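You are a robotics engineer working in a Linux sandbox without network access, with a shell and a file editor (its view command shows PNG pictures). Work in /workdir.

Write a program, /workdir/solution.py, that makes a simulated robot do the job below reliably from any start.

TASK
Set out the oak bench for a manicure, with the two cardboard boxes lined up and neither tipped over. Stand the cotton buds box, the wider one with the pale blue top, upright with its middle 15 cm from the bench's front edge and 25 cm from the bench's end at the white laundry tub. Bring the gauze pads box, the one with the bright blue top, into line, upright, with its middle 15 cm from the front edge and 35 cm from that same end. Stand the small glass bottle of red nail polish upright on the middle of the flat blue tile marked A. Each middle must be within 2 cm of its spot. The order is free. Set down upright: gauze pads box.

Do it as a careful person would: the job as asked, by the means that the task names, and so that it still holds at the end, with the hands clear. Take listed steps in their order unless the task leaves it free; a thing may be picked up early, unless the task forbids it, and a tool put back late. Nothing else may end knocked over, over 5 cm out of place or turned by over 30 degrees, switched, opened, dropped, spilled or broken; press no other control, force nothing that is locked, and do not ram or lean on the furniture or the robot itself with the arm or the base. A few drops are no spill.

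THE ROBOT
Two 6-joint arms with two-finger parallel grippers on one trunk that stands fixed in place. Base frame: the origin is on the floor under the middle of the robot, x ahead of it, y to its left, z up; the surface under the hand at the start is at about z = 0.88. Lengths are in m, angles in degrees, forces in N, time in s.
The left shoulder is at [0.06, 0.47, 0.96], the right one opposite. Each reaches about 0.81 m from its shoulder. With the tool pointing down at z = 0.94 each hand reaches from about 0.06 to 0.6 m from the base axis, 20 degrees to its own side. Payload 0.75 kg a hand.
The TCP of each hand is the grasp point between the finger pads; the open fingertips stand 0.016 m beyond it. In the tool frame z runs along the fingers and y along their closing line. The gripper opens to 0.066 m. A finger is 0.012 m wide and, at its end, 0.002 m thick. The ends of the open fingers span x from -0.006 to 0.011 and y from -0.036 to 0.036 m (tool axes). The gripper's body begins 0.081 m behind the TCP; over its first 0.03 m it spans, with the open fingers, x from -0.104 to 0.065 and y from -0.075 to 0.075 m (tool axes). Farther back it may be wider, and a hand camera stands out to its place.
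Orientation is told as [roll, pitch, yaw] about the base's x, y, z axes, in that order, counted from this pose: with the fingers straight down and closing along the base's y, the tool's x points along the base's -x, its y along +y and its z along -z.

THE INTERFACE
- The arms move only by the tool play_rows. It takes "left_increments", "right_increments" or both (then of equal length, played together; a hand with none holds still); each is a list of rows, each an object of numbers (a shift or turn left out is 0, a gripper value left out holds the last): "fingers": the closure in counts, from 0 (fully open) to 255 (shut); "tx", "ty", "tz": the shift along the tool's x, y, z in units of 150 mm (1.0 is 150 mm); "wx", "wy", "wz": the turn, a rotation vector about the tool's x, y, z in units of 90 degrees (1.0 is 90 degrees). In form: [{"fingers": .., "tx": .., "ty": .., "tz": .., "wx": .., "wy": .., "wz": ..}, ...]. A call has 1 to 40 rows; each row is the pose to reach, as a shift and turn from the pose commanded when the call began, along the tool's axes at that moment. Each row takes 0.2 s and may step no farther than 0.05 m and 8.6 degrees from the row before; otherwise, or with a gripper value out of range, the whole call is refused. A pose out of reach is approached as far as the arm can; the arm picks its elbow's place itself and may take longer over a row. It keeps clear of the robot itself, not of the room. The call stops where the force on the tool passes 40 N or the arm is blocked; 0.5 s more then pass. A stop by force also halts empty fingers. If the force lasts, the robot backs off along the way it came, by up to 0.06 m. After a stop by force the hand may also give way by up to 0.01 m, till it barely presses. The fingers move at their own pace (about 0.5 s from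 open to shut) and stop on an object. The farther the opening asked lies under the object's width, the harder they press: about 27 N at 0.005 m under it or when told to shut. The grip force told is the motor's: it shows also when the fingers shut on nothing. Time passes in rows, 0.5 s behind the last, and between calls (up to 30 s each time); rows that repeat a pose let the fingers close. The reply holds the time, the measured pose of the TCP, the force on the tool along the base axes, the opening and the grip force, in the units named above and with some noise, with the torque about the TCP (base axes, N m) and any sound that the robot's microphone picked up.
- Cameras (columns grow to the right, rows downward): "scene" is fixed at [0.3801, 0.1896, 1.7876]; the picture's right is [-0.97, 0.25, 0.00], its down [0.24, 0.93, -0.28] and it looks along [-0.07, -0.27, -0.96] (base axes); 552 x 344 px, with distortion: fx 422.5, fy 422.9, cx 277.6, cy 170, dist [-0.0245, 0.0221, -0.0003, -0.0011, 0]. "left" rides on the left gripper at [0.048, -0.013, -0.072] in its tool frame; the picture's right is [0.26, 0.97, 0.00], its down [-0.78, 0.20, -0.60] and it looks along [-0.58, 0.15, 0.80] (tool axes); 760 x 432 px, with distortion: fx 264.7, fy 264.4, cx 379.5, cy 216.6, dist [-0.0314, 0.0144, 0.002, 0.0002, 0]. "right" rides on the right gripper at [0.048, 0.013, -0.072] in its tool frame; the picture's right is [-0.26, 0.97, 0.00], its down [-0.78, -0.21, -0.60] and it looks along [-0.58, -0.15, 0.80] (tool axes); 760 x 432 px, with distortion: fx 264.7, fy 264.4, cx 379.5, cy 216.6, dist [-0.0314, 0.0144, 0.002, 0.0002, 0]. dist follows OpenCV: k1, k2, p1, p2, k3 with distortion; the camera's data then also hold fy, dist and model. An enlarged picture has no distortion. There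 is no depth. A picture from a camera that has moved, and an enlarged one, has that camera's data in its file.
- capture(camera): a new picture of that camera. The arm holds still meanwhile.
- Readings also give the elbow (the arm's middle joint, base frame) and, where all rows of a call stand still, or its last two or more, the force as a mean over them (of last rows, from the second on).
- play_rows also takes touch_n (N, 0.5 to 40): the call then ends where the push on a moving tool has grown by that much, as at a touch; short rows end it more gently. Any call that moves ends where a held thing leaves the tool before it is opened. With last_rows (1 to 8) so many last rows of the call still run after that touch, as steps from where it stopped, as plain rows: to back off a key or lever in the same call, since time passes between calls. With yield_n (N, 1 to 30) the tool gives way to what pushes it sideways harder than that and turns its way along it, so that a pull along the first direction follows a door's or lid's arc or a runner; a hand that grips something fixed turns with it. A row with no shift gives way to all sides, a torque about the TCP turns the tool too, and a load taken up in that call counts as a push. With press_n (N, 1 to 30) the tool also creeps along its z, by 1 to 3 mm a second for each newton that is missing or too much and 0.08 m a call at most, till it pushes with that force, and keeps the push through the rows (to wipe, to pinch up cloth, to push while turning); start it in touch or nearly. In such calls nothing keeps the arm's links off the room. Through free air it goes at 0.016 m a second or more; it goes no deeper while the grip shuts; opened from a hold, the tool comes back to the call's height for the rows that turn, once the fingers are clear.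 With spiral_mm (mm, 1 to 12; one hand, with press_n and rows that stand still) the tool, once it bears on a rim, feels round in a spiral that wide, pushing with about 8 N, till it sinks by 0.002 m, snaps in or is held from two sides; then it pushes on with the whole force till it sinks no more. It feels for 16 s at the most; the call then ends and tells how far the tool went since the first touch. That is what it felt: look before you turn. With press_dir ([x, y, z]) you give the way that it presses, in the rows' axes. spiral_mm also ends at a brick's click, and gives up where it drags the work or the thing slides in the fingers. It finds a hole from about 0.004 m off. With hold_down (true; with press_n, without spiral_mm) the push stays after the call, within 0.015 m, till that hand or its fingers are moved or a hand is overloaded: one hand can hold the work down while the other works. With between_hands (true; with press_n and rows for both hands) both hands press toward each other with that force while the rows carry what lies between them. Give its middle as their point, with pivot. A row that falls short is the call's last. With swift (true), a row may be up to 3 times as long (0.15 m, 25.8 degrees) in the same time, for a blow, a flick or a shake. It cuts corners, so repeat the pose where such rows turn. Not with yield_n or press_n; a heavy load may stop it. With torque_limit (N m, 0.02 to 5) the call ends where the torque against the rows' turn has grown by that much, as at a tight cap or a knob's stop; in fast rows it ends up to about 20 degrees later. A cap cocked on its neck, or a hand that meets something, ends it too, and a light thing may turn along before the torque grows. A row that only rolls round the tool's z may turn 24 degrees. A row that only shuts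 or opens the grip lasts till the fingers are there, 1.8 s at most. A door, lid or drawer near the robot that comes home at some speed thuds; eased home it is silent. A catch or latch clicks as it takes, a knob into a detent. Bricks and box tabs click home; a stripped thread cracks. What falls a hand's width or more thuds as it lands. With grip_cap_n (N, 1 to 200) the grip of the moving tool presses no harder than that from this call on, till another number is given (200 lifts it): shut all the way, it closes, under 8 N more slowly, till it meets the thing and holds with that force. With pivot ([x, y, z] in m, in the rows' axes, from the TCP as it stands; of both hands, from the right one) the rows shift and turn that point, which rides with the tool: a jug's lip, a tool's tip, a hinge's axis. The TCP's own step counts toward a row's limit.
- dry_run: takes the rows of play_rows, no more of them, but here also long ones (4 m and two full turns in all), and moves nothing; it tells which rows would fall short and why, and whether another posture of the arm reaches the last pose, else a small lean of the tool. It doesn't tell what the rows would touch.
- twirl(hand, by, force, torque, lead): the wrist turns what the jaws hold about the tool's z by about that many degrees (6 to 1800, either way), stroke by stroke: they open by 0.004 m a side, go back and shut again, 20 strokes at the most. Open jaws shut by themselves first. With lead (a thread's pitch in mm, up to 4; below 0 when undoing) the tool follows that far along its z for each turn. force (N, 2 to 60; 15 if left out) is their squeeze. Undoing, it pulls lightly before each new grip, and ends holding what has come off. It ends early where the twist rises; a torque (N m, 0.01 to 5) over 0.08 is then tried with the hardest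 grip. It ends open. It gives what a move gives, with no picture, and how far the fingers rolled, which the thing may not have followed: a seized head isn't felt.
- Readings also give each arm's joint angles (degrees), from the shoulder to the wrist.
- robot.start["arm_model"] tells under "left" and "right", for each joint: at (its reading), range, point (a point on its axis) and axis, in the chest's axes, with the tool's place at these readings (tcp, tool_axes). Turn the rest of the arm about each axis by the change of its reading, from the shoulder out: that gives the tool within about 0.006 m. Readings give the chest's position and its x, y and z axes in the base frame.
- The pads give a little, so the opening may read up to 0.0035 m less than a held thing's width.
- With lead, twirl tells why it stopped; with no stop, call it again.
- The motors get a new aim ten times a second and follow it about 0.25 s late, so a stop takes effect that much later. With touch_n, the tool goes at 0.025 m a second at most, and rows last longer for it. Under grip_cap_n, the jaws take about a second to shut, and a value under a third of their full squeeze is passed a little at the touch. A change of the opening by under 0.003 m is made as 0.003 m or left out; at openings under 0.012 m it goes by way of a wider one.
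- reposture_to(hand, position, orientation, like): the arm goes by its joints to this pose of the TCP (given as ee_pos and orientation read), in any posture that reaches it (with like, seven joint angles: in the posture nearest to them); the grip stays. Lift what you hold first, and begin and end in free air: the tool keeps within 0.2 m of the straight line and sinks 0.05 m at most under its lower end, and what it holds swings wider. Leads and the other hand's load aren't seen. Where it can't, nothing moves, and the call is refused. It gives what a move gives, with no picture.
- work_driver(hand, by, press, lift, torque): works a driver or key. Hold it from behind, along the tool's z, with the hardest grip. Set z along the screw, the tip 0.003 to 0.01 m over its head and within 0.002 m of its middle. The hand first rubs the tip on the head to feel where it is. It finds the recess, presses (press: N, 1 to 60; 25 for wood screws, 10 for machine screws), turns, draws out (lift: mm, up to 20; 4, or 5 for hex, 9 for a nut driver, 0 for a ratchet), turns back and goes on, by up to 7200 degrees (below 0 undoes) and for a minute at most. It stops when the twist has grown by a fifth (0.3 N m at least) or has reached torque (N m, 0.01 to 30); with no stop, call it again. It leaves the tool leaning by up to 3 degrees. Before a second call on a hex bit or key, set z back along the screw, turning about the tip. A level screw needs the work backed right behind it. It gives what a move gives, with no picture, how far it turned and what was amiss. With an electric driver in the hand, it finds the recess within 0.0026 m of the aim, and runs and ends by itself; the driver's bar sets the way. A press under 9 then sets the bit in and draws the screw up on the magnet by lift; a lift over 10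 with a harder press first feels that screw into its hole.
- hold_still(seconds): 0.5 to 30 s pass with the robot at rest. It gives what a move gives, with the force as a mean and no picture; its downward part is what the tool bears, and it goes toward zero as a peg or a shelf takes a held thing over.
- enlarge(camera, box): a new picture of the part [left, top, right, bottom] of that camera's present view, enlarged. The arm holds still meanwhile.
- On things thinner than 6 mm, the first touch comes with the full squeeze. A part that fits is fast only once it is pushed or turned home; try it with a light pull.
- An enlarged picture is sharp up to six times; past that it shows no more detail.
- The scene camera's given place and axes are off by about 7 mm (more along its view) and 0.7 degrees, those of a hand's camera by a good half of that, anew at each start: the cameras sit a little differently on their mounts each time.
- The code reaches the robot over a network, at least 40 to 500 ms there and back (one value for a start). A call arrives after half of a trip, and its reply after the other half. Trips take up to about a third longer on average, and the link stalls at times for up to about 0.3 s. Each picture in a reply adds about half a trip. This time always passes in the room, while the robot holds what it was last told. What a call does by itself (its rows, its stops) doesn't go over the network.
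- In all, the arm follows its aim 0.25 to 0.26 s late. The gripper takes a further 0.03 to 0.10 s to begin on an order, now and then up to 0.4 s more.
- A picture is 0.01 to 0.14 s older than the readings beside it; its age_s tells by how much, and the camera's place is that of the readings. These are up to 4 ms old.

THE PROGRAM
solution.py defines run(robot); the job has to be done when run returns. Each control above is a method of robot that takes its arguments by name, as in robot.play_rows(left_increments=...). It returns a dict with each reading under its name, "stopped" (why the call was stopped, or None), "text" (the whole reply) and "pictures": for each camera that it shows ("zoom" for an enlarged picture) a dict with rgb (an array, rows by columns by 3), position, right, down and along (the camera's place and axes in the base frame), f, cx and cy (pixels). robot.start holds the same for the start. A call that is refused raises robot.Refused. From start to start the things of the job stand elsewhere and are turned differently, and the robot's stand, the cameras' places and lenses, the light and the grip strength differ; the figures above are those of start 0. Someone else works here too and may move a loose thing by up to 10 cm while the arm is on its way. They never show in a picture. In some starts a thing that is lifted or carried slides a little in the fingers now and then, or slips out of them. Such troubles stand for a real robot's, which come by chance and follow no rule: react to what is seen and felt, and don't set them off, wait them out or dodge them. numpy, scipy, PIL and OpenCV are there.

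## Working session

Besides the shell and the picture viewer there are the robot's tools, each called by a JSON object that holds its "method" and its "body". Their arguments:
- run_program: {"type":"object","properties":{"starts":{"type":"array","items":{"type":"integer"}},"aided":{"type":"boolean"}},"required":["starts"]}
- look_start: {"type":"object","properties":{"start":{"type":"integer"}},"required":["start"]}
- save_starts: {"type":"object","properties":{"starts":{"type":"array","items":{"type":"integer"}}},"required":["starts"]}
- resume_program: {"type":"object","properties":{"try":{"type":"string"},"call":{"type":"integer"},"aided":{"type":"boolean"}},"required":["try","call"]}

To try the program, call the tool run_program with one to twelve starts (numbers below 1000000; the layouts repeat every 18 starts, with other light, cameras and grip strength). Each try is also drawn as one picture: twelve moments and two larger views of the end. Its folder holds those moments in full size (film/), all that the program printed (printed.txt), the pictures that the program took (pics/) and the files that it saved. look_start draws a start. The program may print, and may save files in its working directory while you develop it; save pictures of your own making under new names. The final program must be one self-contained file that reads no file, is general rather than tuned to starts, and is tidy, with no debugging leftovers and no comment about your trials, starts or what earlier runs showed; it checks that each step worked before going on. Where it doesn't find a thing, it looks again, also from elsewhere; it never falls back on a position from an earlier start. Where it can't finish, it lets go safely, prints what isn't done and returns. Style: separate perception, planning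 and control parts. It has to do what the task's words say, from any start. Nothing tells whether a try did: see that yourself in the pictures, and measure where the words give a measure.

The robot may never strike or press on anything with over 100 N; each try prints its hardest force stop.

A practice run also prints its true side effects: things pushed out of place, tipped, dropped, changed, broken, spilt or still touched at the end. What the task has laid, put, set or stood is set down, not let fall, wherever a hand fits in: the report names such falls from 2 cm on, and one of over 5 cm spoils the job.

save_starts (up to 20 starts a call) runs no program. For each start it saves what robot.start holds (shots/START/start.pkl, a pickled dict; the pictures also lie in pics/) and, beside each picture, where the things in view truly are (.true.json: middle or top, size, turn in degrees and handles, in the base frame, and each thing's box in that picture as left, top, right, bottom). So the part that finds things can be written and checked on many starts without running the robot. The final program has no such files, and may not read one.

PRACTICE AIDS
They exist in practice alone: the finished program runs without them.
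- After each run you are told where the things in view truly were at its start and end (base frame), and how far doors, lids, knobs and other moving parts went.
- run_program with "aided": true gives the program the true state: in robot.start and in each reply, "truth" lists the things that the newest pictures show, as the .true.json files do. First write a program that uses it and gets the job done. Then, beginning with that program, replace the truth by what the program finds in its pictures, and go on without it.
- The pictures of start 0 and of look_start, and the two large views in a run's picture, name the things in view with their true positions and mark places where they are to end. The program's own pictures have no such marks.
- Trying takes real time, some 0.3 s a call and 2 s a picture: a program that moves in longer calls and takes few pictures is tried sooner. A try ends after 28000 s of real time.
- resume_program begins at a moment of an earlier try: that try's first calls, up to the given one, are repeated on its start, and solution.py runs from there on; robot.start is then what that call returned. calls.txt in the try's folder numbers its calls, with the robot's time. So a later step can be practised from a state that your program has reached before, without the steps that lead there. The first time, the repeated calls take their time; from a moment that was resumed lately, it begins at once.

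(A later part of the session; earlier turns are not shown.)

View /workdir/runs/034_start137/film.png

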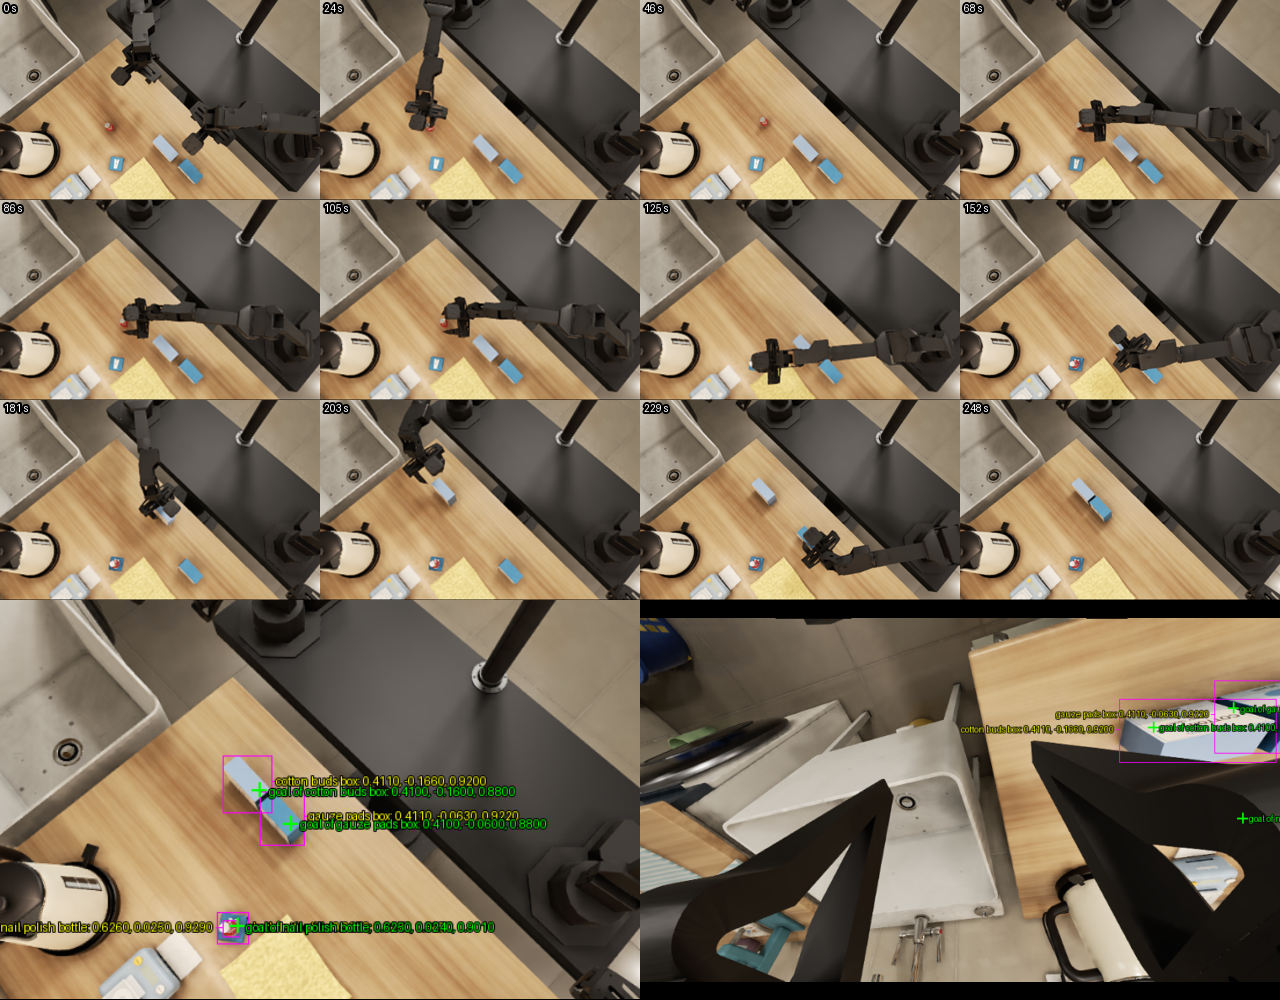

